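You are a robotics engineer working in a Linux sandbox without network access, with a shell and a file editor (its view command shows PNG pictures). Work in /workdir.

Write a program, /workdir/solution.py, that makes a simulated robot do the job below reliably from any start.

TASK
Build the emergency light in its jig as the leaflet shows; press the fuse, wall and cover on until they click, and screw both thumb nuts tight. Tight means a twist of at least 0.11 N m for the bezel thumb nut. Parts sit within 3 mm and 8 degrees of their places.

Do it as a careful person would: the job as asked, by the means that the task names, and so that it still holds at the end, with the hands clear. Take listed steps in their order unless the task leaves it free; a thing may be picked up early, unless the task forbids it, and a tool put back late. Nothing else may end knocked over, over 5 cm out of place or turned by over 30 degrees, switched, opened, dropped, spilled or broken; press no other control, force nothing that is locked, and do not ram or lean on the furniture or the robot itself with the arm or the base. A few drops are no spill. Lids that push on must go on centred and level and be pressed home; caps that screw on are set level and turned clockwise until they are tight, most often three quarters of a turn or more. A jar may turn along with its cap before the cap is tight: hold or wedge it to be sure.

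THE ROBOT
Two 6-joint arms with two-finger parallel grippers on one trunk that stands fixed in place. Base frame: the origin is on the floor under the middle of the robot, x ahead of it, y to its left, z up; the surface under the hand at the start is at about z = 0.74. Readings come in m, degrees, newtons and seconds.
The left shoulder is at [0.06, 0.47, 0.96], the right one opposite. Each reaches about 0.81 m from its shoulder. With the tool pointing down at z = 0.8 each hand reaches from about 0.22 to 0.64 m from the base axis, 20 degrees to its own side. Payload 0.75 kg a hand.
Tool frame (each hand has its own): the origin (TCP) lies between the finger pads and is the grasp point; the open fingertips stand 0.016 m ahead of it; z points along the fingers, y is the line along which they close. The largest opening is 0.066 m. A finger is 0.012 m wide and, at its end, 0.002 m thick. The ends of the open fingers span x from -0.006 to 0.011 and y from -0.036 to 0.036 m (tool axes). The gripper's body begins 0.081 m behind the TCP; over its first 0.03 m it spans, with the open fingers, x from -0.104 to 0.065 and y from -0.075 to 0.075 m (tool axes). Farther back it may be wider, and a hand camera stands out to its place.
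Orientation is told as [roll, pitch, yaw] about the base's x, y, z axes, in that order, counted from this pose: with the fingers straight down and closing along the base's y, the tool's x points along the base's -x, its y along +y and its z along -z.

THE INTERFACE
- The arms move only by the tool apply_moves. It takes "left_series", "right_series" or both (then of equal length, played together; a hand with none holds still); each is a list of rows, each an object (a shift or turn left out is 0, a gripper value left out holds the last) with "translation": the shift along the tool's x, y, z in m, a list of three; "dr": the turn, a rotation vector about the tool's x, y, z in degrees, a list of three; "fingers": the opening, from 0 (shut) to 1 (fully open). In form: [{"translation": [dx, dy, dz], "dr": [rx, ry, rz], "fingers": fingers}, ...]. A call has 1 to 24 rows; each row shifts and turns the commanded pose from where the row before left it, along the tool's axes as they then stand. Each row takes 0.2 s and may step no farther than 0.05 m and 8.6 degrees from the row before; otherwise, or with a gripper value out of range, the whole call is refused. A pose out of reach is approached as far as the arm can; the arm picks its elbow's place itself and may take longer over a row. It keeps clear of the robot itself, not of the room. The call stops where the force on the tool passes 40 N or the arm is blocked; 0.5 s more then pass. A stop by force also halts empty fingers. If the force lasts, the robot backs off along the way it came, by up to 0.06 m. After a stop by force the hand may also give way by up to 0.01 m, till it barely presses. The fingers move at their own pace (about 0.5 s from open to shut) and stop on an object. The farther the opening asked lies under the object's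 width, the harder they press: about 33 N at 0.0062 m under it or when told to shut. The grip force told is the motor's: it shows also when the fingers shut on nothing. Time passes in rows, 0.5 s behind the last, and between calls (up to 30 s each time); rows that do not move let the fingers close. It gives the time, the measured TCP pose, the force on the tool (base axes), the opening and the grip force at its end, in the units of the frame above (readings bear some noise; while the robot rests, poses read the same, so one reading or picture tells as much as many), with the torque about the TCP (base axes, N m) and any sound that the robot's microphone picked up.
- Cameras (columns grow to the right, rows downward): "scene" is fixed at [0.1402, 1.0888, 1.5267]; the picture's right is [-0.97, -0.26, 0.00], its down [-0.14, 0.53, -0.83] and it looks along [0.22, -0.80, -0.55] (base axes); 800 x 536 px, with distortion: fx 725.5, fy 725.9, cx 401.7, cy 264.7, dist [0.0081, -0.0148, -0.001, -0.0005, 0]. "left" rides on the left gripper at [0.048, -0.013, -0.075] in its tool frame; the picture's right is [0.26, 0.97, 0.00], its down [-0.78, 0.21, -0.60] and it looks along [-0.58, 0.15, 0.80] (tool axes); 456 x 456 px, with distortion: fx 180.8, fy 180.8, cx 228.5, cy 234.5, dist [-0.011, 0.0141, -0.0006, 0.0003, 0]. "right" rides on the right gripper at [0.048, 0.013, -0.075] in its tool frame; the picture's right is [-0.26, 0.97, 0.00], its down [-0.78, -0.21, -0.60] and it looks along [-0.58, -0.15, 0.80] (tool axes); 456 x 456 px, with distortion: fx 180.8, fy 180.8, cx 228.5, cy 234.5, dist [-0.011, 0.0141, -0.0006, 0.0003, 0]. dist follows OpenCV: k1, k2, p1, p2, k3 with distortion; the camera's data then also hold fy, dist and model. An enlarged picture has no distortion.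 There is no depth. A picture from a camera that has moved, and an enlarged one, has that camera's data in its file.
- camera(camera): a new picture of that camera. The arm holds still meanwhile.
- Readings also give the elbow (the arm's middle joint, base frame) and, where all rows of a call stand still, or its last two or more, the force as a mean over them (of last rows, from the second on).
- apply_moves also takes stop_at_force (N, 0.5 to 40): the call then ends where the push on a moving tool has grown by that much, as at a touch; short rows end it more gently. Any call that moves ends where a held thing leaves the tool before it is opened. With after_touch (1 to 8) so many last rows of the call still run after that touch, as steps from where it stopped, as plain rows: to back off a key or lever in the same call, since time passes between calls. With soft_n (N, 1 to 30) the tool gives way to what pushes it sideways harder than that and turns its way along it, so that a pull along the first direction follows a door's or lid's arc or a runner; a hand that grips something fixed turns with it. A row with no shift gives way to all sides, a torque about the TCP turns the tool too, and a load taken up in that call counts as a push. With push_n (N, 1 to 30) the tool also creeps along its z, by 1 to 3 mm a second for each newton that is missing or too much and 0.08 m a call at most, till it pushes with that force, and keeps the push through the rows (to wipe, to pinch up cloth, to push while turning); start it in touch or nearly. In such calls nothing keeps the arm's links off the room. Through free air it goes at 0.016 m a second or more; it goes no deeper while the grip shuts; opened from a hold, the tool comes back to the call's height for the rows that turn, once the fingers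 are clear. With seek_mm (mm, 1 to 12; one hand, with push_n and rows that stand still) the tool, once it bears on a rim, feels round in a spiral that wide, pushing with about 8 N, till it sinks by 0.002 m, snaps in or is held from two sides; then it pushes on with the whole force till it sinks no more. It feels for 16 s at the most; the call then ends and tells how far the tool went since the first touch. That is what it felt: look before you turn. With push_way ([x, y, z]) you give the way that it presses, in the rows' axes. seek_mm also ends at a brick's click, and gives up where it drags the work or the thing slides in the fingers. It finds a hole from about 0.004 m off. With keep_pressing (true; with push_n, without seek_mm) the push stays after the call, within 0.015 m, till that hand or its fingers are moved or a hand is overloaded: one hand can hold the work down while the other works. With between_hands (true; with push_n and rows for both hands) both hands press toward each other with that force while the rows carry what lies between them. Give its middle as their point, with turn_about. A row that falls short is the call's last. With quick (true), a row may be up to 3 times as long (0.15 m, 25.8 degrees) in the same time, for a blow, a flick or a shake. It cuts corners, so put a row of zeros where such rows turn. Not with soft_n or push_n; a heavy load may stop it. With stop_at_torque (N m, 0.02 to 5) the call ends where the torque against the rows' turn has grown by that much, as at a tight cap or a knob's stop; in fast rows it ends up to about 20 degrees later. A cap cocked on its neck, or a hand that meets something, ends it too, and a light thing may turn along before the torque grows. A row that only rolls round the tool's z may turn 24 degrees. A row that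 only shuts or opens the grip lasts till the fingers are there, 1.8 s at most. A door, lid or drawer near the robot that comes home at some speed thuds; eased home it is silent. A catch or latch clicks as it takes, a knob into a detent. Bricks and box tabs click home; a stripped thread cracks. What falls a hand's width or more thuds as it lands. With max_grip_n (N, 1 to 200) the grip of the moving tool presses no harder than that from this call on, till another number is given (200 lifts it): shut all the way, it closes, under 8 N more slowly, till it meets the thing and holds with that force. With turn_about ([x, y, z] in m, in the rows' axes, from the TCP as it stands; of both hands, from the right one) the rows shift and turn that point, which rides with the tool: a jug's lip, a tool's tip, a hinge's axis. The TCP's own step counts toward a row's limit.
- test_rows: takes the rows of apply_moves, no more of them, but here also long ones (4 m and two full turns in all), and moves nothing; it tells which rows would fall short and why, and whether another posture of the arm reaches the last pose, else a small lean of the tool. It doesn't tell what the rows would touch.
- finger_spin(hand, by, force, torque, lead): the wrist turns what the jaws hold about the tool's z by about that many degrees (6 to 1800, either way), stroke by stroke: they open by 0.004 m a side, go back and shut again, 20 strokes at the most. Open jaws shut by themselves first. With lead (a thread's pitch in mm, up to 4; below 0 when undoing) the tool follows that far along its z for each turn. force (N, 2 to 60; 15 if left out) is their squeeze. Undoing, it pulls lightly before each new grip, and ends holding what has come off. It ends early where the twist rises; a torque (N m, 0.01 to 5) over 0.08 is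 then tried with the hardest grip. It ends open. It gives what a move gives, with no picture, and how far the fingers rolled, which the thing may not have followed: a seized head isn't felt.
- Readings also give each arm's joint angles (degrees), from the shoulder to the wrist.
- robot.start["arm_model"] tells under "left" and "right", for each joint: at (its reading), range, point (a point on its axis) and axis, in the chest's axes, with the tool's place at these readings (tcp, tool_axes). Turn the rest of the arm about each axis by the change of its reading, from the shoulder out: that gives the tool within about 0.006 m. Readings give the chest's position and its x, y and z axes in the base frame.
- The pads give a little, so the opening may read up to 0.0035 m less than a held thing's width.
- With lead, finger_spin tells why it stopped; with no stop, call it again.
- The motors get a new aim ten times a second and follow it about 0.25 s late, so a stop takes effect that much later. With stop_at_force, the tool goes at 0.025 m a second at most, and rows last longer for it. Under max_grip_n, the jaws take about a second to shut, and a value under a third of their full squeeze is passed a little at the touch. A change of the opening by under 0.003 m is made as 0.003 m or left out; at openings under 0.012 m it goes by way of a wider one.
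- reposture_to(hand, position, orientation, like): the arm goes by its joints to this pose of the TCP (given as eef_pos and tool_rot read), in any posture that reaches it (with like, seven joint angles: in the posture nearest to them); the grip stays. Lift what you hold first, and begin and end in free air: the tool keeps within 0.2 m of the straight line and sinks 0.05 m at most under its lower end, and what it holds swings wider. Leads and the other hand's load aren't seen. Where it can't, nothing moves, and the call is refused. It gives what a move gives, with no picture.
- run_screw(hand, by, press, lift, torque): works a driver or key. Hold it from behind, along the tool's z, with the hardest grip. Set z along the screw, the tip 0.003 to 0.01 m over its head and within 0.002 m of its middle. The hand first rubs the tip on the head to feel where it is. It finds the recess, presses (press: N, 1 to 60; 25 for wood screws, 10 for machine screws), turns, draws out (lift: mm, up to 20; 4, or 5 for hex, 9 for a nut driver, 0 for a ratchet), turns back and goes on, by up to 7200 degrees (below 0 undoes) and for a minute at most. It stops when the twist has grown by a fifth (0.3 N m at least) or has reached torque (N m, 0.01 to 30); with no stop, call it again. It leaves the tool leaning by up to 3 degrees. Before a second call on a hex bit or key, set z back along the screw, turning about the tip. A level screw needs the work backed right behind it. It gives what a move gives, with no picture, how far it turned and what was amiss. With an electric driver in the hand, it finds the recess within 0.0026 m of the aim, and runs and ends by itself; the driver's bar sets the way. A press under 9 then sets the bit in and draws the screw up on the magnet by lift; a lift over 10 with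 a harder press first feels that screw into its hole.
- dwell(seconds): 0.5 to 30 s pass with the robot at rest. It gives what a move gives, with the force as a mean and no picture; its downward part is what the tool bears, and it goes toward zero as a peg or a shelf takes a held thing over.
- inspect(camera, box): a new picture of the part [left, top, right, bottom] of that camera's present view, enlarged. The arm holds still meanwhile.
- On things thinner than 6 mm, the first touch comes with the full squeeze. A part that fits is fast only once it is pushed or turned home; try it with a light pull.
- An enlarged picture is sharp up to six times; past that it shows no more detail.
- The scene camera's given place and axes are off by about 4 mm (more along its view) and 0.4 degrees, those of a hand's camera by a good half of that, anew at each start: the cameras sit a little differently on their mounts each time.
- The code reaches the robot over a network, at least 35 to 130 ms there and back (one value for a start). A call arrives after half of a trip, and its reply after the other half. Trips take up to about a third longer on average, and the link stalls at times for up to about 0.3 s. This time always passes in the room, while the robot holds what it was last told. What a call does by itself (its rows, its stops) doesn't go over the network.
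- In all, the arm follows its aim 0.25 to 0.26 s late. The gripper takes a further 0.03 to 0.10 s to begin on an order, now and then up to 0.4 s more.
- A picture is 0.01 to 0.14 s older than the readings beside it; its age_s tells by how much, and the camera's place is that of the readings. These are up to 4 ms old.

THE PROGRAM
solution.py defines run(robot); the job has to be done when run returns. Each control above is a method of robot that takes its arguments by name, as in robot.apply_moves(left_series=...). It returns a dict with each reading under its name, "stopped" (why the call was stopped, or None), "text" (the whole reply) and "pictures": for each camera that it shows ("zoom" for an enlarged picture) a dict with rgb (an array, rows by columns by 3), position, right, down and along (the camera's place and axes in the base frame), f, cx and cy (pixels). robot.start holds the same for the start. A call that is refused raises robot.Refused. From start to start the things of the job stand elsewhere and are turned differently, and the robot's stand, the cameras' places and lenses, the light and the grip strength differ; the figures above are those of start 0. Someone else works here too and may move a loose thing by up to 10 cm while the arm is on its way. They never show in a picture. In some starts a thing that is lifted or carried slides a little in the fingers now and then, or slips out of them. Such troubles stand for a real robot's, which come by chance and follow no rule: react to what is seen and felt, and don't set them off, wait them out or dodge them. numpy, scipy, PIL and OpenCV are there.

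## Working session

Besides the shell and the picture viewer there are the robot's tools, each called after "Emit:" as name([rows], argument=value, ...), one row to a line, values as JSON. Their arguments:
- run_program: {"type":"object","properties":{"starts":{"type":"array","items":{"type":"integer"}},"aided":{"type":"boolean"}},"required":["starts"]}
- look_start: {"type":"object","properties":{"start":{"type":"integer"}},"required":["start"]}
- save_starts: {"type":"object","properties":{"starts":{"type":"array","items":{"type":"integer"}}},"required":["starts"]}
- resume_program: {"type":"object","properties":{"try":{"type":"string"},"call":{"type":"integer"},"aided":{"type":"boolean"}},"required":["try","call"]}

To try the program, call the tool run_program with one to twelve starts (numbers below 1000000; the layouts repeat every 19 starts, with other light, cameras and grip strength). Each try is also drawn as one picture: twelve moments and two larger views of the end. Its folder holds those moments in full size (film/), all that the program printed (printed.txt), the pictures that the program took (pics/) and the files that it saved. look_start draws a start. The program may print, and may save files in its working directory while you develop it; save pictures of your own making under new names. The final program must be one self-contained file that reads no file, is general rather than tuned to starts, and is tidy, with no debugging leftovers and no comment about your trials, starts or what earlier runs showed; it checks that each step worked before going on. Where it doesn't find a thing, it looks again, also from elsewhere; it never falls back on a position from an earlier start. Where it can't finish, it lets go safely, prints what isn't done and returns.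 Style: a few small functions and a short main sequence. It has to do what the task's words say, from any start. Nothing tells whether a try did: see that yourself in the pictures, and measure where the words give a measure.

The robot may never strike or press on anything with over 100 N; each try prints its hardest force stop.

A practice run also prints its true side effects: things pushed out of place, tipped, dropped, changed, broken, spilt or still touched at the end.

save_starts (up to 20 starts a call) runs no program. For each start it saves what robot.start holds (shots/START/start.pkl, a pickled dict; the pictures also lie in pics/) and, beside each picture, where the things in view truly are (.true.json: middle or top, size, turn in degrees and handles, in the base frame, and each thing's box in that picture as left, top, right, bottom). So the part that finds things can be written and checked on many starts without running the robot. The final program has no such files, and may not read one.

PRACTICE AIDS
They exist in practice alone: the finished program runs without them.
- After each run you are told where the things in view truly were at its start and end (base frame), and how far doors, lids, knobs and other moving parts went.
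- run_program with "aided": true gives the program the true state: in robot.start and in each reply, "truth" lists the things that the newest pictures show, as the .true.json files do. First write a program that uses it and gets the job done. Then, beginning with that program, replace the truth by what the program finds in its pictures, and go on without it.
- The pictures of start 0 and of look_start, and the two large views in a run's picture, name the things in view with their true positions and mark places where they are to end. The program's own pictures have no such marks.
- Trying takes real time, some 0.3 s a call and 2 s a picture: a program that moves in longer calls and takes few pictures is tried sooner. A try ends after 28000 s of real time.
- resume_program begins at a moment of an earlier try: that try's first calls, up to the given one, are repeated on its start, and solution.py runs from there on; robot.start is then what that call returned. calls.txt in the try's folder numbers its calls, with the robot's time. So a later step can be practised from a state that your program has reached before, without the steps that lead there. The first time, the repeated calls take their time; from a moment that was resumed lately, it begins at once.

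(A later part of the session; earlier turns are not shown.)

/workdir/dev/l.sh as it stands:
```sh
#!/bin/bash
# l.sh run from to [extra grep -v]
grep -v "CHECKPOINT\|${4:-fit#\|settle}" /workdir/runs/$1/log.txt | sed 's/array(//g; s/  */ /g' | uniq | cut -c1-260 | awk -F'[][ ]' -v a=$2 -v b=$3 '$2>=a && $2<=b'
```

Emit:
run_program(starts=[57,58,59,60,61,62,63,64,65,66,67,68], aided=false)

```text
start 57: the program ran to its end; ended at 1580 s after 883 calls; force stops 0; side effects: none; picture: runs/047_start57/film.png
truly, at the start (base frame, m): light chassis middle [0.346, 0.35, 0.759], turned -90.0 degrees; heat sink middle [0.335, 0.009, 0.75], turned -120.0 degrees; lamp lens middle [0.412, 0.204, 0.75], turned -90.0 degrees; reflector cup middle [0.49, 0.236, 0.756], turned -90.0 degrees; led module middle [0.639, 0.294, 0.748], turned 173.0 degrees; reflector cup middle [0.575, -0.039, 0.752], turned 43.0 degrees; led module middle [0.549, 0.195, 0.752], turned 0.0 degrees; lens bezel middle [0.538, -0.219, 0.75], turned -84.0 degrees; red battery contact middle [0.376, -0.154, 0.763], turned -84.0 degrees; black battery contact middle [0.308, -0.161, 0.763], turned -84.0 degrees; changeover relay middle [0.321, -0.217, 0.762], turned -84.0 degrees; charger board middle [0.384, -0.21, 0.757], turned -84.0 degrees; capacitor middle [0.327, -0.274, 0.757], turned -84.0 degrees; switch panel middle [0.46, -0.165, 0.761], turned -84.0 degrees; socket panel middle [0.465, -0.237, 0.761], turned -84.0 degrees; housing wall middle [0.454, 0.35, 0.772], turned -90.0 degrees
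truly, at the end (base frame, m): light chassis middle [0.474, 0.02, 0.767], turned -90.0 degrees; heat sink middle [0.474, 0.02, 0.836], turned -90.0 degrees; lamp lens middle [0.474, 0.02, 0.87], turned -90.0 degrees; reflector cup middle [0.474, 0.0, 0.854], turned -152.0 degrees; led module middle [0.474, 0.0, 0.85], turned 132.0 degrees; reflector cup middle [0.474, 0.04, 0.854], turned 37.0 degrees; led module middle [0.474, 0.041, 0.85], turned -51.0 degrees; lens bezel middle [0.474, 0.02, 0.875], turned -90.0 degrees; switch panel middle [0.443, -0.008, 0.797], turned -90.0 degrees; socket panel middle [0.474, -0.044, 0.797], turned 0.0 degrees; housing wall middle [0.474, 0.02, 0.786], turned -90.0 degrees; lamp cover middle [0.474, 0.02, 0.851], turned -89.0 degrees; bezel thumb nut middle [0.475, -0.036, 0.891], turned -163.0 degrees; bezel thumb nut middle [0.473, 0.076, 0.891], turned -180.0 degrees; housing parts tray middle [0.454, 0.288, 0.746], turned -90.0 degrees; electrical parts tray middle [0.424, -0.232, 0.746], turned -84.0 degrees
The light is built.
END calls 883 clock 1580.4 real 2365 cpu 267

start 58: the program ran to its end; ended at 1576 s after 875 calls; force stops 1, the hardest at 40 N; side effects: none; picture: runs/047_start58/film.png
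truly, at the start (base frame, m): light chassis middle [0.345, 0.338, 0.759], turned -90.0 degrees; heat sink middle [0.334, 0.192, 0.754], turned -90.0 degrees; lamp lens middle [0.41, 0.191, 0.75], turned -90.0 degrees; reflector cup middle [0.488, 0.223, 0.756], turned -90.0 degrees; led module middle [0.65, 0.312, 0.748], turned 176.0 degrees; reflector cup middle [0.488, 0.159, 0.756], turned -90.0 degrees; led module middle [0.564, 0.158, 0.752], turned -90.0 degrees; lens bezel middle [0.559, -0.224, 0.75], turned -81.0 degrees; red battery contact middle [0.394, -0.167, 0.763], turned -81.0 degrees; black battery contact middle [0.327, -0.177, 0.763], turned -81.0 degrees; changeover relay middle [0.342, -0.233, 0.762], turned -81.0 degrees; charger board middle [0.405, -0.223, 0.757], turned -81.0 degrees; capacitor middle [0.351, -0.289, 0.757], turned -81.0 degrees; switch panel middle [0.478, -0.174, 0.761], turned -81.0 degrees; socket panel middle [0.487, -0.245, 0.761], turned -81.0 degrees; housing wall middle [0.453, 0.337, 0.772], turned -90.0 degrees
truly, at the end (base frame, m): light chassis middle [0.474, 0.02, 0.767], turned -90.0 degrees; heat sink middle [0.474, 0.02, 0.836], turned -90.0 degrees; lamp lens middle [0.475, 0.02, 0.87], turned -90.0 degrees; reflector cup middle [0.474, 0.0, 0.854], turned -150.0 degrees; led module middle [0.474, 0.041, 0.85], turned 115.0 degrees; reflector cup middle [0.474, 0.04, 0.854], turned -73.0 degrees; led module middle [0.474, 0.0, 0.85], turned -108.0 degrees; lens bezel middle [0.474, 0.02, 0.875], turned -90.0 degrees; red battery contact middle [0.494, 0.043, 0.777], turned -90.0 degrees; switch panel middle [0.443, -0.007, 0.797], turned -90.0 degrees; housing wall middle [0.474, 0.02, 0.786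], turned -90.0 degrees; lamp cover middle [0.474, 0.02, 0.851], turned -90.0 degrees; bezel thumb nut middle [0.474, -0.036, 0.891], turned -133.0 degrees; bezel thumb nut middle [0.474, 0.076, 0.891], turned -30.0 degrees; housing parts tray middle [0.453, 0.275, 0.746], turned -90.0 degrees; electrical parts tray middle [0.449, -0.243, 0.746], turned -81.0 degrees
the right arm stopped: stopped in row 1 (right hand): the force on the tool passed its limit at 40 N (the readings are from after the stop); the commanded pose is now the measured one
the socket does not sit in its place
The light is built.
END calls 875 clock 1576.2 real 2382 cpu 283

start 59: the program ran to its end; ended at 1455 s after 827 calls; force stops 0; side effects: none; picture: runs/047_start59/film.png
truly, at the start (base frame, m): light chassis middle [0.296, 0.3, 0.759], turned -90.0 degrees; heat sink middle [0.286, 0.154, 0.754], turned -90.0 degrees; lamp lens middle [0.362, 0.154, 0.75], turned -90.0 degrees; reflector cup middle [0.44, 0.186, 0.756], turned -90.0 degrees; led module middle [0.591, 0.259, 0.748], turned -44.0 degrees; reflector cup middle [0.296, 0.049, 0.752], turned -41.0 degrees; led module middle [0.519, 0.201, 0.752], turned 152.0 degrees; lens bezel middle [0.498, -0.353, 0.75], turned 8.0 degrees; red battery contact middle [0.358, -0.196, 0.763], turned -90.0 degrees; black battery contact middle [0.29, -0.196, 0.763], turned -90.0 degrees; changeover relay middle [0.296, -0.253, 0.762], turned -90.0 degrees; charger board middle [0.36, -0.253, 0.757], turned -90.0 degrees; capacitor middle [0.296, -0.31, 0.757], turned -90.0 degrees; switch panel middle [0.44, -0.216, 0.761], turned -90.0 degrees; socket panel middle [0.437, -0.288, 0.761], turned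 -90.0 degrees; housing wall middle [0.404, 0.3, 0.772], turned -90.0 degrees
truly, at the end (base frame, m): light chassis middle [0.424, -0.03, 0.767], turned -90.0 degrees; heat sink middle [0.424, -0.03, 0.836], turned -91.0 degrees; lamp lens middle [0.425, -0.03, 0.87], turned -91.0 degrees; reflector cup middle [0.424, -0.049, 0.854], turned -150.0 degrees; led module middle [0.424, -0.05, 0.85], turned -89.0 degrees; reflector cup middle [0.424, -0.009, 0.854], turned -41.0 degrees; led module middle [0.424, -0.009, 0.85], turned 105.0 degrees; lens bezel middle [0.425, -0.03, 0.875], turned 89.0 degrees; switch panel middle [0.393, -0.057, 0.797], turned -90.0 degrees; socket panel middle [0.424, -0.094, 0.797], turned 0.0 degrees; housing wall middle [0.424, -0.03, 0.786], turned -90.0 degrees; lamp cover middle [0.424, -0.03, 0.851], turned -91.0 degrees; bezel thumb nut middle [0.423, -0.086, 0.891], turned -121.0 degrees; bezel thumb nut middle [0.425, 0.026, 0.891], turned 173.0 degrees; electrical parts tray middle [0.394, -0.284, 0.746], turned -89.0 degrees; housing parts tray middle [0.404, 0.238, 0.746], turned -90.0 degrees
the left arm stopped: stopped in row 5 (left hand): the held thing left the tool; the commanded pose is now the measured one
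the sink has slipped out of the fingers
The light is built.
END calls 827 clock 1455.0 real 2275 cpu 271

start 60: the program ran to its end; ended at 1402 s after 808 calls; force stops 0; side effects: none; picture: runs/047_start60/film.png
truly, at the start (base frame, m): light chassis middle [0.296, 0.346, 0.759], turned -90.0 degrees; heat sink middle [0.286, 0.2, 0.754], turned -90.0 degrees; lamp lens middle [0.302, 0.003, 0.746], turned 35.0 degrees; reflector cup middle [0.44, 0.232, 0.756], turned -90.0 degrees; led module middle [0.492, 0.226, 0.752], turned -18.0 degrees; reflector cup middle [0.353, 0.188, 0.756], turned -96.0 degrees; led module middle [0.516, 0.167, 0.752], turned -90.0 degrees; lens bezel middle [0.501, -0.235, 0.75], turned -87.0 degrees; red battery contact middle [0.342, -0.162, 0.763], turned -87.0 degrees; black battery contact middle [0.274, -0.166, 0.763], turned -87.0 degrees; changeover relay middle [0.284, -0.222, 0.762], turned -87.0 degrees; charger board middle [0.348, -0.219, 0.757], turned -87.0 degrees; capacitor middle [0.287, -0.279, 0.757], turned -87.0 degrees; switch panel middle [0.425, -0.177, 0.761], turned -87.0 degrees; socket panel middle [0.426, -0.249, 0.761], turned -87.0 degrees; housing wall middle [0.404, 0.346, 0.772], turned -90.0 degrees
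truly, at the end (base frame, m): light chassis middle [0.424, 0.02, 0.767], turned -90.0 degrees; heat sink middle [0.424, 0.02, 0.836], turned -90.0 degrees; lamp lens middle [0.423, 0.02, 0.87], turned 90.0 degrees; reflector cup middle [0.423, 0.04, 0.854], turned -121.0 degrees; led module middle [0.424, 0.0, 0.85], turned -48.0 degrees; reflector cup middle [0.424, 0.0, 0.854], turned -127.0 degrees; led module middle [0.423, 0.04, 0.85], turned -115.0 degrees; lens bezel middle [0.423, 0.02, 0.875], turned -90.0 degrees; switch panel middle [0.393, -0.008, 0.797], turned -90.0 degrees; housing wall middle [0.424, 0.02, 0.786], turned -90.0 degrees; lamp cover middle [0.424, 0.02, 0.851], turned -90.0 degrees; bezel thumb nut middle [0.424, -0.036, 0.891], turned -123.0 degrees; housing parts tray middle [0.404, 0.284, 0.746], turned -90.0 degrees; electrical parts tray middle [0.387, -0.244, 0.746], turned -87.0 degrees; yellow patch lead middle [0.32, 0.708, 0.742]; yellow plug middle [0.427, 0.684, 0.746], turned -90.0 degrees
The light is built.
END calls 808 clock 1402.0 real 2169 cpu 269

start 61: the program ran to its end; ended at 1573 s after 890 calls; force stops 0; side effects: none; picture: runs/047_start61/film.png
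truly, at the start (base frame, m): light chassis middle [0.296, 0.3, 0.759], turned -90.0 degrees; heat sink middle [0.286, 0.154, 0.754], turned -90.0 degrees; lamp lens middle [0.543, 0.023, 0.746], turned 157.0 degrees; reflector cup middle [0.44, 0.186, 0.756], turned -90.0 degrees; led module middle [0.666, 0.273, 0.748], turned 88.0 degrees; reflector cup middle [0.378, 0.119, 0.756], turned 46.0 degrees; led module middle [0.619, 0.271, 0.748], turned -87.0 degrees; lens bezel middle [0.493, -0.271, 0.75], turned -89.0 degrees; red battery contact middle [0.337, -0.192, 0.763], turned -89.0 degrees; black battery contact middle [0.269, -0.194, 0.763], turned -89.0 degrees; changeover relay middle [0.276, -0.251, 0.762], turned -89.0 degrees; charger board middle [0.34, -0.249, 0.757], turned -89.0 degrees; capacitor middle [0.278, -0.308, 0.757], turned -89.0 degrees; switch panel middle [0.419, -0.21, 0.761], turned -89.0 degrees; socket panel middle [0.418, -0.283, 0.761], turned -89.0 degrees; housing wall middle [0.404, 0.3, 0.772], turned -90.0 degrees
truly, at the end (base frame, m): light chassis middle [0.424, -0.03, 0.767], turned -90.0 degrees; heat sink middle [0.424, -0.03, 0.836], turned -91.0 degrees; lamp lens middle [0.424, -0.03, 0.87], turned 89.0 degrees; reflector cup middle [0.424, -0.05, 0.854], turned -107.0 degrees; led module middle [0.424, -0.05, 0.85], turned 41.0 degrees; reflector cup middle [0.425, -0.01, 0.854], turned 16.0 degrees; led module middle [0.425, -0.009, 0.85], turned -151.0 degrees; lens bezel middle [0.424, -0.03, 0.875], turned -91.0 degrees; switch panel middle [0.393, -0.058, 0.797], turned -90.0 degrees; socket panel middle [0.424, -0.094, 0.797], turned 0.0 degrees; housing wall middle [0.424, -0.03, 0.786], turned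 -90.0 degrees; lamp cover middle [0.424, -0.03, 0.851], turned -91.0 degrees; bezel thumb nut middle [0.423, -0.086, 0.891], turned -120.0 degrees; bezel thumb nut middle [0.425, 0.026, 0.891], turned -118.0 degrees; electrical parts tray middle [0.38, -0.277, 0.746], turned -88.0 degrees; housing parts tray middle [0.404, 0.238, 0.746], turned -90.0 degrees
the chassis does not sit in its place
The light is built.
END calls 890 clock 1572.7 real 2314 cpu 278

start 62: the program ran to its end; ended at 1590 s after 901 calls; force stops 0; side effects: none; picture: runs/047_start62/film.png
truly, at the start (base frame, m): light chassis middle [0.346, 0.35, 0.759], turned -90.0 degrees; heat sink middle [0.346, -0.033, 0.75], turned 31.0 degrees; lamp lens middle [0.362, 0.088, 0.746], turned 57.0 degrees; reflector cup middle [0.49, 0.236, 0.756], turned -90.0 degrees; led module middle [0.573, 0.248, 0.752], turned -80.0 degrees; reflector cup middle [0.6, 0.068, 0.752], turned 130.0 degrees; led module middle [0.598, 0.168, 0.752], turned -32.0 degrees; lens bezel middle [0.551, -0.228, 0.75], turned -89.0 degrees; red battery contact middle [0.395, -0.148, 0.763], turned -89.0 degrees; black battery contact middle [0.327, -0.15, 0.763], turned -89.0 degrees; changeover relay middle [0.334, -0.206, 0.762], turned -89.0 degrees; charger board middle [0.398, -0.205, 0.757], turned -89.0 degrees; capacitor middle [0.335, -0.263, 0.757], turned -89.0 degrees; switch panel middle [0.478, -0.167, 0.761], turned -89.0 degrees; socket panel middle [0.476, -0.239, 0.761], turned -89.0 degrees; housing wall middle [0.454, 0.35, 0.772], turned -90.0 degrees
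truly, at the end (base frame, m): light chassis middle [0.474, 0.02, 0.767], turned -90.0 degrees; heat sink middle [0.474, 0.02, 0.836], turned 90.0 degrees; lamp lens middle [0.475, 0.02, 0.87], turned 90.0 degrees; reflector cup middle [0.474, 0.0, 0.854], turned -113.0 degrees; led module middle [0.474, -0.001, 0.85], turned -108.0 degrees; reflector cup middle [0.474, 0.04, 0.854], turned 114.0 degrees; led module middle [0.474, 0.04, 0.85], turned -79.0 degrees; lens bezel middle [0.474, 0.019, 0.875], turned -90.0 degrees; switch panel middle [0.443, -0.008, 0.797], turned -90.0 degrees; socket panel middle [0.473, -0.044, 0.797], turned 0.0 degrees; housing wall middle [0.474, 0.02, 0.786], turned -90.0 degrees; lamp cover middle [0.474, 0.02, 0.851], turned -90.0 degrees; bezel thumb nut middle [0.474, -0.036, 0.891], turned -113.0 degrees; bezel thumb nut middle [0.474, 0.076, 0.891], turned -165.0 degrees; housing parts tray middle [0.454, 0.288, 0.746], turned -90.0 degrees; electrical parts tray middle [0.44, -0.232, 0.746], turned -89.0 degrees
the fingers missed the chassis
the left led does not sit in its place
The light is built.
END calls 901 clock 1590.4 real 2326 cpu 286

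start 63: the program ran to its end; ended at 1482 s after 829 calls; force stops 0; side effects: none; picture: runs/047_start63/film.png
truly, at the start (base frame, m): light chassis middle [0.296, 0.3, 0.759], turned -90.0 degrees; heat sink middle [0.286, 0.154, 0.754], turned -90.0 degrees; lamp lens middle [0.362, 0.154, 0.75], turned -90.0 degrees; reflector cup middle [0.44, 0.186, 0.756], turned -90.0 degrees; led module middle [0.591, 0.173, 0.748], turned 177.0 degrees; reflector cup middle [0.44, 0.122, 0.756], turned -90.0 degrees; led module middle [0.497, 0.14, 0.752], turned 61.0 degrees; lens bezel middle [0.507, -0.283, 0.75], turned -86.0 degrees; red battery contact middle [0.348, -0.211, 0.763], turned -86.0 degrees; black battery contact middle [0.28, -0.215, 0.763], turned -86.0 degrees; changeover relay middle [0.29, -0.271, 0.762], turned -86.0 degrees; charger board middle [0.354, -0.267, 0.757], turned -86.0 degrees; capacitor middle [0.294, -0.328, 0.757], turned -86.0 degrees; switch panel middle [0.431, -0.225, 0.761], turned -86.0 degrees; socket panel middle [0.433, -0.297, 0.761], turned -86.0 degrees; housing wall middle [0.404, 0.3, 0.772], turned -90.0 degrees
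truly, at the end (base frame, m): light chassis middle [0.424, -0.03, 0.767], turned -90.0 degrees; heat sink middle [0.424, -0.03, 0.836], turned -90.0 degrees; lamp lens middle [0.424, -0.03, 0.87], turned -90.0 degrees; reflector cup middle [0.425, -0.01, 0.854], turned -135.0 degrees; led module middle [0.424, -0.05, 0.85], turned 149.0 degrees; reflector cup middle [0.425, -0.05, 0.854], turned -136.0 degrees; led module middle [0.424, -0.009, 0.85], turned 43.0 degrees; lens bezel middle [0.424, -0.03, 0.875], turned -90.0 degrees; red battery contact middle [0.444, -0.007, 0.777], turned -91.0 degrees; switch panel middle [0.393, -0.058, 0.797], turned -90.0 degrees; socket panel middle [0.424, -0.094, 0.797], turned 0.0 degrees; housing wall middle [0.424, -0.03, 0.786], turned -90.0 degrees; lamp cover middle [0.424, -0.03, 0.851], turned -90.0 degrees; bezel thumb nut middle [0.424, -0.086, 0.891], turned -110.0 degrees; bezel thumb nut middle [0.424, 0.026, 0.891], turned -50.0 degrees; electrical parts tray middle [0.392, -0.294, 0.746], turned -86.0 degrees
the sink is not where it was
The light is built.
END calls 829 clock 1481.5 real 2225 cpu 270

start 64: the program ran to its end; ended at 1645 s after 910 calls; force stops 0; side effects: none; picture: runs/047_start64/film.png
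truly, at the start (base frame, m): light chassis middle [0.346, 0.3, 0.759], turned -90.0 degrees; heat sink middle [0.383, 0.159, 0.754], turned 120.0 degrees; lamp lens middle [0.331, -0.019, 0.746], turned 66.0 degrees; reflector cup middle [0.49, 0.186, 0.756], turned -90.0 degrees; led module middle [0.638, 0.2, 0.748], turned 111.0 degrees; reflector cup middle [0.593, -0.042, 0.752], turned -124.0 degrees; led module middle [0.546, 0.115, 0.752], turned 22.0 degrees; lens bezel middle [0.54, -0.276, 0.75], turned -84.0 degrees; red battery contact middle [0.378, -0.21, 0.763], turned -84.0 degrees; black battery contact middle [0.31, -0.217, 0.763], turned -84.0 degrees; changeover relay middle [0.323, -0.273, 0.762], turned -84.0 degrees; charger board middle [0.386, -0.267, 0.757], turned -84.0 degrees; capacitor middle [0.328, -0.33, 0.757], turned -84.0 degrees; switch panel middle [0.462, -0.222, 0.761], turned -84.0 degrees; socket panel middle [0.466, -0.294, 0.761], turned -84.0 degrees; housing wall middle [0.454, 0.3, 0.772], turned -90.0 degrees
truly, at the end (base frame, m): light chassis middle [0.474, -0.03, 0.767], turned -90.0 degrees; heat sink middle [0.474, -0.03, 0.836], turned 90.0 degrees; lamp lens middle [0.474, -0.03, 0.87], turned 90.0 degrees; reflector cup middle [0.474, -0.05, 0.854], turned -106.0 degrees; led module middle [0.473, -0.05, 0.85], turned 94.0 degrees; reflector cup middle [0.473, -0.009, 0.854], turned -139.0 degrees; led module middle [0.474, -0.009, 0.85], turned -22.0 degrees; lens bezel middle [0.475, -0.03, 0.875], turned -90.0 degrees; switch panel middle [0.443, -0.057, 0.797], turned -90.0 degrees; socket panel middle [0.474, -0.094, 0.797], turned 0.0 degrees; housing wall middle [0.474, -0.03, 0.786], turned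 -90.0 degrees; lamp cover middle [0.474, -0.03, 0.851], turned -90.0 degrees; bezel thumb nut middle [0.474, -0.086, 0.891], turned -104.0 degrees; bezel thumb nut middle [0.474, 0.026, 0.891], turned -143.0 degrees; electrical parts tray middle [0.424, -0.293, 0.746], turned -84.0 degrees; housing parts tray middle [0.455, 0.237, 0.746], turned -90.0 degrees
The light is built.
END calls 910 clock 1645.3 real 2381 cpu 275

start 65: the program ran to its end; ended at 1614 s after 950 calls; force stops 0; side effects: none; picture: runs/047_start65/film.png
truly, at the start (base frame, m): light chassis middle [0.396, 0.35, 0.759], turned -90.0 degrees; heat sink middle [0.397, 0.08, 0.75], turned 16.0 degrees; lamp lens middle [0.391, 0.22, 0.75], turned -178.0 degrees; reflector cup middle [0.54, 0.236, 0.756], turned -90.0 degrees; led module middle [0.608, 0.213, 0.752], turned -105.0 degrees; reflector cup middle [0.646, 0.06, 0.752], turned 143.0 degrees; led module middle [0.684, 0.324, 0.748], turned -1.0 degrees; lens bezel middle [0.588, -0.226, 0.75], turned -84.0 degrees; red battery contact middle [0.426, -0.159, 0.763], turned -84.0 degrees; black battery contact middle [0.358, -0.166, 0.763], turned -84.0 degrees; changeover relay middle [0.371, -0.222, 0.762], turned -84.0 degrees; charger board middle [0.434, -0.216, 0.757], turned -84.0 degrees; capacitor middle [0.376, -0.279, 0.757], turned -84.0 degrees; switch panel middle [0.51, -0.171, 0.761], turned -84.0 degrees; socket panel middle [0.514, -0.243, 0.761], turned -84.0 degrees; housing wall middle [0.504, 0.35, 0.772], turned -90.0 degrees
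truly, at the end (base frame, m): light chassis middle [0.524, 0.02, 0.767], turned -90.0 degrees; heat sink middle [0.524, 0.02, 0.836], turned -90.0 degrees; lamp lens middle [0.525, 0.019, 0.87], turned 91.0 degrees; reflector cup middle [0.525, 0.0, 0.854], turned -119.0 degrees; led module middle [0.524, 0.041, 0.85], turned -154.0 degrees; reflector cup middle [0.524, 0.04, 0.854], turned 92.0 degrees; led module middle [0.525, 0.0, 0.85], turned -31.0 degrees; lens bezel middle [0.525, 0.019, 0.875], turned -90.0 degrees; red battery contact middle [0.544, 0.042, 0.777], turned -90.0 degrees; black battery contact middle [0.504, 0.043, 0.777], turned 90.0 degrees; changeover relay middle [0.538, 0.009, 0.776], turned -90.0 degrees; charger board middle [0.503, 0.008, 0.771], turned -90.0 degrees; switch panel middle [0.493, -0.008, 0.797], turned -90.0 degrees; socket panel middle [0.525, -0.044, 0.797], turned 0.0 degrees; housing wall middle [0.524, 0.02, 0.786], turned -90.0 degrees; lamp cover middle [0.524, 0.02, 0.851], turned -89.0 degrees
The light is built.
END calls 950 clock 1614.5 real 2353 cpu 275

start 66: the program ran to its end; ended at 784 s after 479 calls; force stops 0; side effects: none; picture: runs/047_start66/film.png
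truly, at the start (base frame, m): light chassis middle [0.346, 0.3, 0.759], turned -90.0 degrees; heat sink middle [0.597, 0.019, 0.75], turned -26.0 degrees; lamp lens middle [0.412, 0.154, 0.75], turned -90.0 degrees; reflector cup middle [0.49, 0.186, 0.756], turned -90.0 degrees; led module middle [0.631, 0.119, 0.748], turned 164.0 degrees; reflector cup middle [0.352, 0.031, 0.752], turned -174.0 degrees; led module middle [0.643, 0.267, 0.748], turned 162.0 degrees; lens bezel middle [0.563, -0.353, 0.75], turned -70.0 degrees; red battery contact middle [0.4, -0.211, 0.763], turned -86.0 degrees; black battery contact middle [0.332, -0.216, 0.763], turned -86.0 degrees; changeover relay middle [0.343, -0.272, 0.762], turned -86.0 degrees; charger board middle [0.406, -0.268, 0.757], turned -86.0 degrees; capacitor middle [0.346, -0.329, 0.757], turned -86.0 degrees; switch panel middle [0.484, -0.226, 0.761], turned -86.0 degrees; socket panel middle [0.485, -0.298, 0.761], turned -86.0 degrees; housing wall middle [0.454, 0.3, 0.772], turned -90.0 degrees
truly, at the end (base frame, m): light chassis middle [0.474, -0.03, 0.767], turned -90.0 degrees; heat sink middle [0.609, -0.04, 0.75], turned -27.0 degrees; lamp lens middle [0.412, 0.154, 0.75], turned -90.0 degrees; reflector cup middle [0.49, 0.186, 0.756], turned -90.0 degrees; led module middle [0.631, 0.119, 0.748], turned 164.0 degrees; reflector cup middle [0.352, 0.031, 0.752], turned -174.0 degrees; led module middle [0.643, 0.267, 0.748], turned 162.0 degrees; lens bezel middle [0.56, -0.354, 0.75], turned -69.0 degrees; red battery contact middle [0.494, -0.006, 0.777], turned -90.0 degrees; switch panel middle [0.443, -0.058, 0.797], turned -90.0 degrees; socket panel middle [0.474, -0.094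, 0.797], turned 0.0 degrees; housing wall middle [0.474, -0.03, 0.786], turned -90.0 degrees; lamp cover middle [0.474, -0.03, 0.851], turned -90.0 degrees; bezel thumb nut middle [0.414, -0.38, 0.754], turned -86.0 degrees; electrical parts tray middle [0.45, -0.292, 0.746], turned -86.0 degrees; housing parts tray middle [0.454, 0.238, 0.746], turned -90.0 degrees
the sink is not where it was
no arm can bring the sink to its place
no arm can bring the sink to its place
no arm can bring the sink to its place
no arm can bring the sink to its place
no arm can bring the sink to its place
no arm can bring the sink to its place
no arm can bring the sink to its place
no arm can bring the sink to its place
Not done: fit the sink, fit the left led, fit the right led, fit the left cup, fit the right cup, fit the lens, fit the bezel, fit the left nut, fit the right nut, tighten the left nut, tighten the right nut
END calls 479 clock 783.5 real 1339 cpu 218

start 67: the program ran to its end; ended at 1476 s after 824 calls; force stops 0; side effects: none; picture: runs/047_start67/film.png
truly, at the start (base frame, m): light chassis middle [0.296, 0.35, 0.759], turned -90.0 degrees; heat sink middle [0.303, 0.207, 0.754], turned -18.0 degrees; lamp lens middle [0.29, 0.094, 0.746], turned -108.0 degrees; reflector cup middle [0.44, 0.236, 0.756], turned -90.0 degrees; led module middle [0.584, 0.301, 0.748], turned -7.0 degrees; reflector cup middle [0.519, 0.025, 0.752], turned 177.0 degrees; led module middle [0.516, 0.172, 0.752], turned -90.0 degrees; lens bezel middle [0.509, -0.273, 0.75], turned 113.0 degrees; red battery contact middle [0.36, -0.144, 0.763], turned -91.0 degrees; black battery contact middle [0.292, -0.143, 0.763], turned -91.0 degrees; changeover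 relay middle [0.298, -0.2, 0.762], turned -91.0 degrees; charger board middle [0.362, -0.201, 0.757], turned -91.0 degrees; capacitor middle [0.297, -0.257, 0.757], turned -91.0 degrees; switch panel middle [0.442, -0.165, 0.761], turned -91.0 degrees; socket panel middle [0.438, -0.237, 0.761], turned -91.0 degrees; housing wall middle [0.404, 0.35, 0.772], turned -90.0 degrees
truly, at the end (base frame, m): light chassis middle [0.424, 0.02, 0.767], turned -90.0 degrees; heat sink middle [0.424, 0.02, 0.836], turned -90.0 degrees; lamp lens middle [0.424, 0.021, 0.87], turned -90.0 degrees; reflector cup middle [0.424, 0.041, 0.854], turned -123.0 degrees; led module middle [0.424, 0.0, 0.85], turned -50.0 degrees; reflector cup middle [0.424, 0.0, 0.854], turned -168.0 degrees; led module middle [0.424, 0.04, 0.85], turned -117.0 degrees; lens bezel middle [0.424, 0.021, 0.875], turned 90.0 degrees; red battery contact middle [0.444, 0.043, 0.777], turned -91.0 degrees; switch panel middle [0.393, -0.008, 0.797], turned -90.0 degrees; housing wall middle [0.424, 0.02, 0.786], turned -90.0 degrees; lamp cover middle [0.424, 0.02, 0.851], turned -90.0 degrees; bezel thumb nut middle [0.424, -0.036, 0.891], turned -119.0 degrees; bezel thumb nut middle [0.424, 0.076, 0.891], turned -44.0 degrees; housing parts tray middle [0.404, 0.288, 0.746], turned -90.0 degrees; electrical parts tray middle [0.398, -0.233, 0.746], turned -90.0 degrees
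The light is built.
END calls 824 clock 1476.3 real 2177 cpu 252

start 68: the program ran to its end; ended at 1543 s after 836 calls; force stops 0; side effects: none; picture: runs/047_start68/film.png
truly, at the start (base frame, m): light chassis middle [0.294, 0.284, 0.759], turned -85.0 degrees; heat sink middle [0.295, 0.138, 0.754], turned -85.0 degrees; lamp lens middle [0.371, 0.144, 0.75], turned -85.0 degrees; reflector cup middle [0.446, 0.182, 0.756], turned -85.0 degrees; led module middle [0.546, 0.17, 0.752], turned -168.0 degrees; reflector cup middle [0.301, -0.059, 0.752], turned -10.0 degrees; led module middle [0.527, 0.124, 0.752], turned -85.0 degrees; lens bezel middle [0.493, -0.271, 0.75], turned -84.0 degrees; red battery contact middle [0.331, -0.205, 0.763], turned -84.0 degrees; black battery contact middle [0.264, -0.211, 0.763], turned -84.0 degrees; changeover relay middle [0.276, -0.267, 0.762], turned -84.0 degrees; charger board middle [0.339, -0.261, 0.757], turned -84.0 degrees; capacitor middle [0.281, -0.324, 0.757], turned -84.0 degrees; switch panel middle [0.415, -0.217, 0.761], turned -84.0 degrees; socket panel middle [0.419, -0.288, 0.761], turned -84.0 degrees; housing wall middle [0.401, 0.292, 0.772], turned -85.0 degrees
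truly, at the end (base frame, m): light chassis middle [0.424, -0.03, 0.767], turned -90.0 degrees; heat sink middle [0.424, -0.03, 0.836], turned -90.0 degrees; lamp lens middle [0.424, -0.029, 0.87], turned -90.0 degrees; reflector cup middle [0.424, -0.05, 0.854], turned -143.0 degrees; led module middle [0.424, -0.009, 0.85], turned 141.0 degrees; reflector cup middle [0.423, -0.009, 0.854], turned -24.0 degrees; led module middle [0.424, -0.05, 0.85], turned -113.0 degrees; lens bezel middle [0.424, -0.029, 0.875], turned -90.0 degrees; switch panel middle [0.393, -0.058, 0.797], turned -90.0 degrees; socket panel middle [0.424, -0.094, 0.797], turned 0.0 degrees; housing wall middle [0.424, -0.03, 0.786], turned -90.0 degrees; lamp cover middle [0.424, -0.03, 0.851], turned -89.0 degrees; bezel thumb nut middle [0.425, -0.086, 0.891], turned -129.0 degrees; bezel thumb nut middle [0.423, 0.026, 0.891], turned -57.0 degrees; electrical parts tray middle [0.378, -0.286, 0.746], turned -85.0 degrees; housing parts tray middle [0.406, 0.231, 0.746], turned -85.0 degrees
The light is built.
END calls 836 clock 1542.5 real 2319 cpu 277
```

```bash
cd /workdir; grep -n "PLAN\|MISHAP\|locate sink" runs/047_start66/log.txt | sed 's/  */ /g' | cut -c1-190
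```

```text
58:[92 105] locate sink [(0.7, 0.46, 596.0, 15.0, 739.0), (0.32, 0.19, 560.0, -358.0, 742.0), (0.26, 0.17, 362.0, 44.0, 742.0)]
97:[92 105] PLAN chassis left cost 3.0 direct 3.0 lean 25 grasp [-17. 0. 20.61] 0 to [471.72 -32.49 752. ] -91 stretch [298, 573] room [[8, 8], [8, 8]]
130:[114 171] PLAN black contact right cost 2.1 direct 2.1 lean 15 grasp [ 0. 0. 29.79] 0 to [445.74 -9.14 758.22] 89 stretch [410, 562] room [[8, 8], [8, 8]]
166:[141 218] PLAN red contact right cost 2.7 direct 2.7 lean 30 grasp [ 0. 0. 31.] 180 to [497.21 -9.67 758.12] -91 stretch [379, 563] room [[8, 8], [8, 8]]
202:[165 252] PLAN board right cost 1.6 direct 1.6 lean 10 grasp [-7. -2.2 14.87] 180 to [452.68 -44.33 758.03] -91 stretch [383, 558] room [[8, 8], [4, 8]]
234:[186 286] PLAN relay right cost 2.1 direct 2.1 lean 15 grasp [ 0. 0. 13.29] 180 to [485.21 -43.27 758.17] -91 stretch [315, 566] room [[8, 8], [4, 8]]
271:[212 323] PLAN fuse right cost 1.3 direct 1.3 lean 5 grasp [ 0. 0. 13.44] 90 to [455.82 -82.1 758.1 ] -91 stretch [282, 544] room [[8, 8], [4, 8]]
304:[236 360] PLAN capacitor right cost 1.1 direct 1.1 lean 10 grasp [ 0. 0. 13.87] 0 to [484.98 -80.32 758.43] 44 stretch [280, 543] room [[8, 8], [4, 8]]
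335:[265 410] PLAN sink left cost 5.0 direct inf lean 35 grasp [0. 0. 9.37] 180 to [322. -68. 742.] 90 stretch [587, 493] room [[4, 0], [8, 8]]
337:[268 418] MISHAP the sink is not where it was
344:[277 426] locate sink [(0.61, 0.5, 606.0, -42.0, 740.0), (0.33, 0.2, 566.0, -21.0, 742.0), (0.31, 0.1, 632.0, -61.0, 742.0)]
345:[277 426] PLAN wall left cost 2.5 direct 2.5 lean 25 grasp [ 0. -36.8 40.11] 0 to [471.47 -32.16 758.29] -91 stretch [371, 559] room [[8, 8], [4, 8]]
390:[315 491] PLAN socket right cost 1.8 direct 1.8 lean 0 grasp [ 0. 0. 24.5] 0 to [470.84 -99.4 779.76] -1 stretch [450, 559] room [[8, 8], [8, 8]]
421:[337 531] PLAN switch right cost 1.1 direct 1.1 lean 10 grasp [ 0. 0. 31.07] 180 to [434.45 -59.7 780.16] -91 stretch [465, 535] room [[8, 8], [8, 8]]
453:[358 565] PLAN cover left cost 3.7 direct 3.7 lean 35 grasp [ 0. 0. 10.87] 0 to [471.58 -31.96 810.03] -91 stretch [510, 563] room [[8, 8], [4, 8]]
493:[397 633] MISHAP no arm can bring the sink to its place
494:[408 653] MISHAP no arm can bring the sink to its place
495:[419 673] MISHAP no arm can bring the sink to its place
496:[430 693] MISHAP no arm can bring the sink to its place
497:[441 713] MISHAP no arm can bring the sink to its place
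498:[452 733] MISHAP no arm can bring the sink to its place
499:[463 755] MISHAP no arm can bring the sink to its place
500:[474 775] MISHAP no arm can bring the sink to its place
```

```bash
cd /workdir; for s in 58 61 62 63 59; do echo == $s; grep "MISHAP" runs/047_start$s/log.txt | cut -c1-120; done; n=$(grep "MISHAP the right arm stopped" runs/047_start58/log.txt | head -1 | sed 's/\[\([0-9]*\).*/\1/'); dev/l.sh 047_start58 $((n-28)) $((n+40)) 'truth' | grep -v settle | cut -c1-200
```

```text
== 58
[172 274] MISHAP the right arm stopped: stopped in row 1 (right hand): the force on the tool passed its limit at 40 N (t
[334 545] MISHAP the socket does not sit in its place
== 61
[116 180] MISHAP the chassis does not sit in its place
== 62
[103 157] MISHAP the fingers missed the chassis
[442 743] MISHAP the left led does not sit in its place
== 63
[389 639] MISHAP the sink is not where it was
== 59
[387 626] MISHAP the left arm stopped: stopped in row 5 (left hand): the held thing left the tool; the commanded pose is
[145 231] fit#84 red contact m=0.92 n=297 d=[-0.18 0.04 0.12 -0.06 -0.02 0.1 ]
[146 232] gripped red contact gap 6.6 width 7.8 slip [-0.55 0.1 -0.46 -0.34 0.25 -0.04] 32.8
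[150 238] fit#85 work m=0.69 n=825 d=[ 0.08 -0.02 0.32 -0.32 0.02 0.07]
[150 238] fit#86 held red contact m=0.82 n=148 d=[-0.96 -0.19 0.19 -0.13 1.06 0.02]
[150 238] held [0.82, 0.82, 0.84]
[154 242] fit#87 work m=0.75 n=857 d=[ 0.26 -0.24 -0.36 0.03 0.03 -0.02]
[154 242] fit#88 held red contact m=0.90 n=236 d=[-0.06 -0.06 0. -0.03 -0.16 -0.12]
[154 242] held [0.9, 0.9, 0.9]
[156 248] at [ 0.91 0.24 7.78 0.27 -0.33 0.27] [-1.2, -1.6, 4.3]
[156 248] ROCK
[156 248] at [ 0.91 0.24 7.78 0.27 -0.33 0.27] [-1.2, -1.6, 4.3]
[157 253] at [-1.42 -0.82 1.98 -0.35 -0.11 0.75] [-4.7, -1.5, 0.8]
[158 255] at [ 0.28 0.31 -0.69 0.06 -0.03 0.33] [-17.6, -13.2, 5.4]
[158 255] INSERT red contact -0.6941714581685119 attempt 0
[162 259] fit#89 work m=0.73 n=1214 d=[-0.2 0.27 0.07 0.03 0.03 0.02]
[162 259] fit#90 seated red contact m=0.92 n=264 d=[-0.03 0.09 -0.2 -0.13 -0.33 -0.17]
[162 259] seated [(0.92, [-0.03, 0.09, -0.2 , -0.13, -0.33, -0.17])), (0.93, [-0.07, 0.04, -0.49, -0.31, -0.8 , -0.32])), (0.93, [-0.25, 0.04, -0.73, -0.34, -0.98, -0.2 ]))]
[162 259] RESULT red contact [-0.03 0.09 -0.2 -0.13 -0.33 -0.17] False
[162 259] PLAN board right cost 2.5 direct 2.5 lean 25 grasp [-7. -2.2 16.11] 180 to [460.32 7.65 758.09] -90 stretch [400, 563] room [[8, 8], [4, 8]]
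[164 266] fit#91 board m=0.77 n=280 d=[ 0.74 -0.81 0.05 -0.02 0.03 0.31]
[166 268] fit#92 board m=0.82 n=452 d=[0.04 0.1 0.02 0.04 0.01 0. ]
[169 272] down 25.1 [0.5 0.82 2.35 0.27 0.1 0.01]
[171 273] fit#93 board m=0.84 n=432 d=[ 0.08 0.12 0.15 0.04 0.06 -0.02]
[172 274] TEXT apply_moves ['stopped in row 1 (right hand): the force on the tool passed its limit at 40 N (the readings are from after the stop); the commanded pose is now the measured one'] None
[172 274] MISHAP the right arm stopped: stopped in row 1 (right hand): the force on the tool passed its limit at 40 N (the readings are from after the stop); the commanded pose is now the measured one
[175 278] PLAN board right cost 2.5 direct 2.5 lean 25 grasp [-7. -2.2 16.11] 180 to [460.32 7.65 758.09] -90 stretch [399, 563] room [[8, 8], [4, 8]]
[178 285] fit#94 board m=0.67 n=307 d=[-0.41 1.09 0.09 -0.08 0.01 -0.08]
[180 286] fit#95 board m=0.83 n=472 d=[ 0.07 0.42 -0.09 0.05 -0. 0.04]
[182 289] down 25.1 [-1.58 0.11 0.99 -0.13 0.22 0.46]
[184 290] fit#96 board m=0.84 n=457 d=[-0.08 -0.32 0.13 0.11 0.07 -0. ]
[185 291] gripped board gap 6.6 width 7.1 slip [ 0.16 0.48 -0.59 0.37 0.7 -0.02] 33.6
[188 295] fit#97 work m=0.67 n=1286 d=[-0.21 -0.13 -0.18 -0.11 -0.02 -0.06]
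[188 295] fit#98 held board m=0.71 n=257 d=[-0.01 -0.02 0.04 -0.71 0.69 0.91]
[188 295] held [0.71, 0.72, 0.74]
[192 299] fit#99 work m=0.78 n=746 d=[-0.02 -0.03 0.05 -0.07 -0.02 0.04]
[192 299] fit#100 held board m=0.82 n=395 d=[-0.03 -0.08 -0.04 -0.2 0.04 0.27]
[192 299] held [0.82, 0.82, 0.82]
[194 305] at [-0.6 -0.72 2.18 -0.34 0.15 0.02] [-11.1, -10.5, 1.6]
[195 307] at [-0.01 0.28 0.44 -0.13 0.24 -0.23] [-12.4, -12.5, 8.7]
[195 307] INSERT board 0.43881854728681446 attempt 0
[199 311] fit#101 work m=0.75 n=1544 d=[-0.18 -0.03 0.21 -0.04 -0.01 -0.05]
[199 311] fit#102 seated board m=0.77 n=404 d=[-0.23 -0.28 0.29 0.22 0.03 -0.06]
[199 311] seated [(0.77, [-0.23, -0.28, 0.29, 0.22, 0.03, -0.06])), (0.76, [-0.04, -0.33, 0.82, 0.32, 0.3 , -0.06])), (0.76, [ 0. , -0.43, 0.86, 0.12, 0.29, -0.01]))]
[199 311] RESULT board [-0.23 -0.28 0.29 0.22 0.03 -0.06] False
[199 311] PLAN relay right cost 4.0 direct 4.0 lean 30 grasp [ 0. 0. 14.5] 180 to [493.1 9.27 758.04] -90 stretch [333, 574] room [[8, 8], [4, 8]]
[201 320] fit#103 relay m=0.92 n=182 d=[ 1.13 -0.56 -0.67 -0.03 0.16 0.45]
[203 321] fit#104 relay m=0.92 n=263 d=[-0.23 0. 0.32 -0.04 0.1 -0.01]
[204 323] down 45.2 [ 0.07 0.57 0.23 -0.13 -0.24 -0.12]
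[205 323] fit#105 relay m=0.89 n=259 d=[-0.09 0.07 0.22 -0.09 0.21 -0.04]
[206 325] gripped relay gap 26.2 width 27.2 slip [ 0.81 0.12 -0.21 -0.31 -0.18 -0.01] 33.0
[210 330] fit#106 work m=0.65 n=881 d=[ 0.05 0.16 -0.33 -0.1 -0.04 0.06]
[210 330] fit#107 held relay m=0.92 n=144 d=[ 0.38 -0.1 0.37 -0.2 -1.63 0.02]
[210 330] held [0.92, 0.92, 0.93]
```

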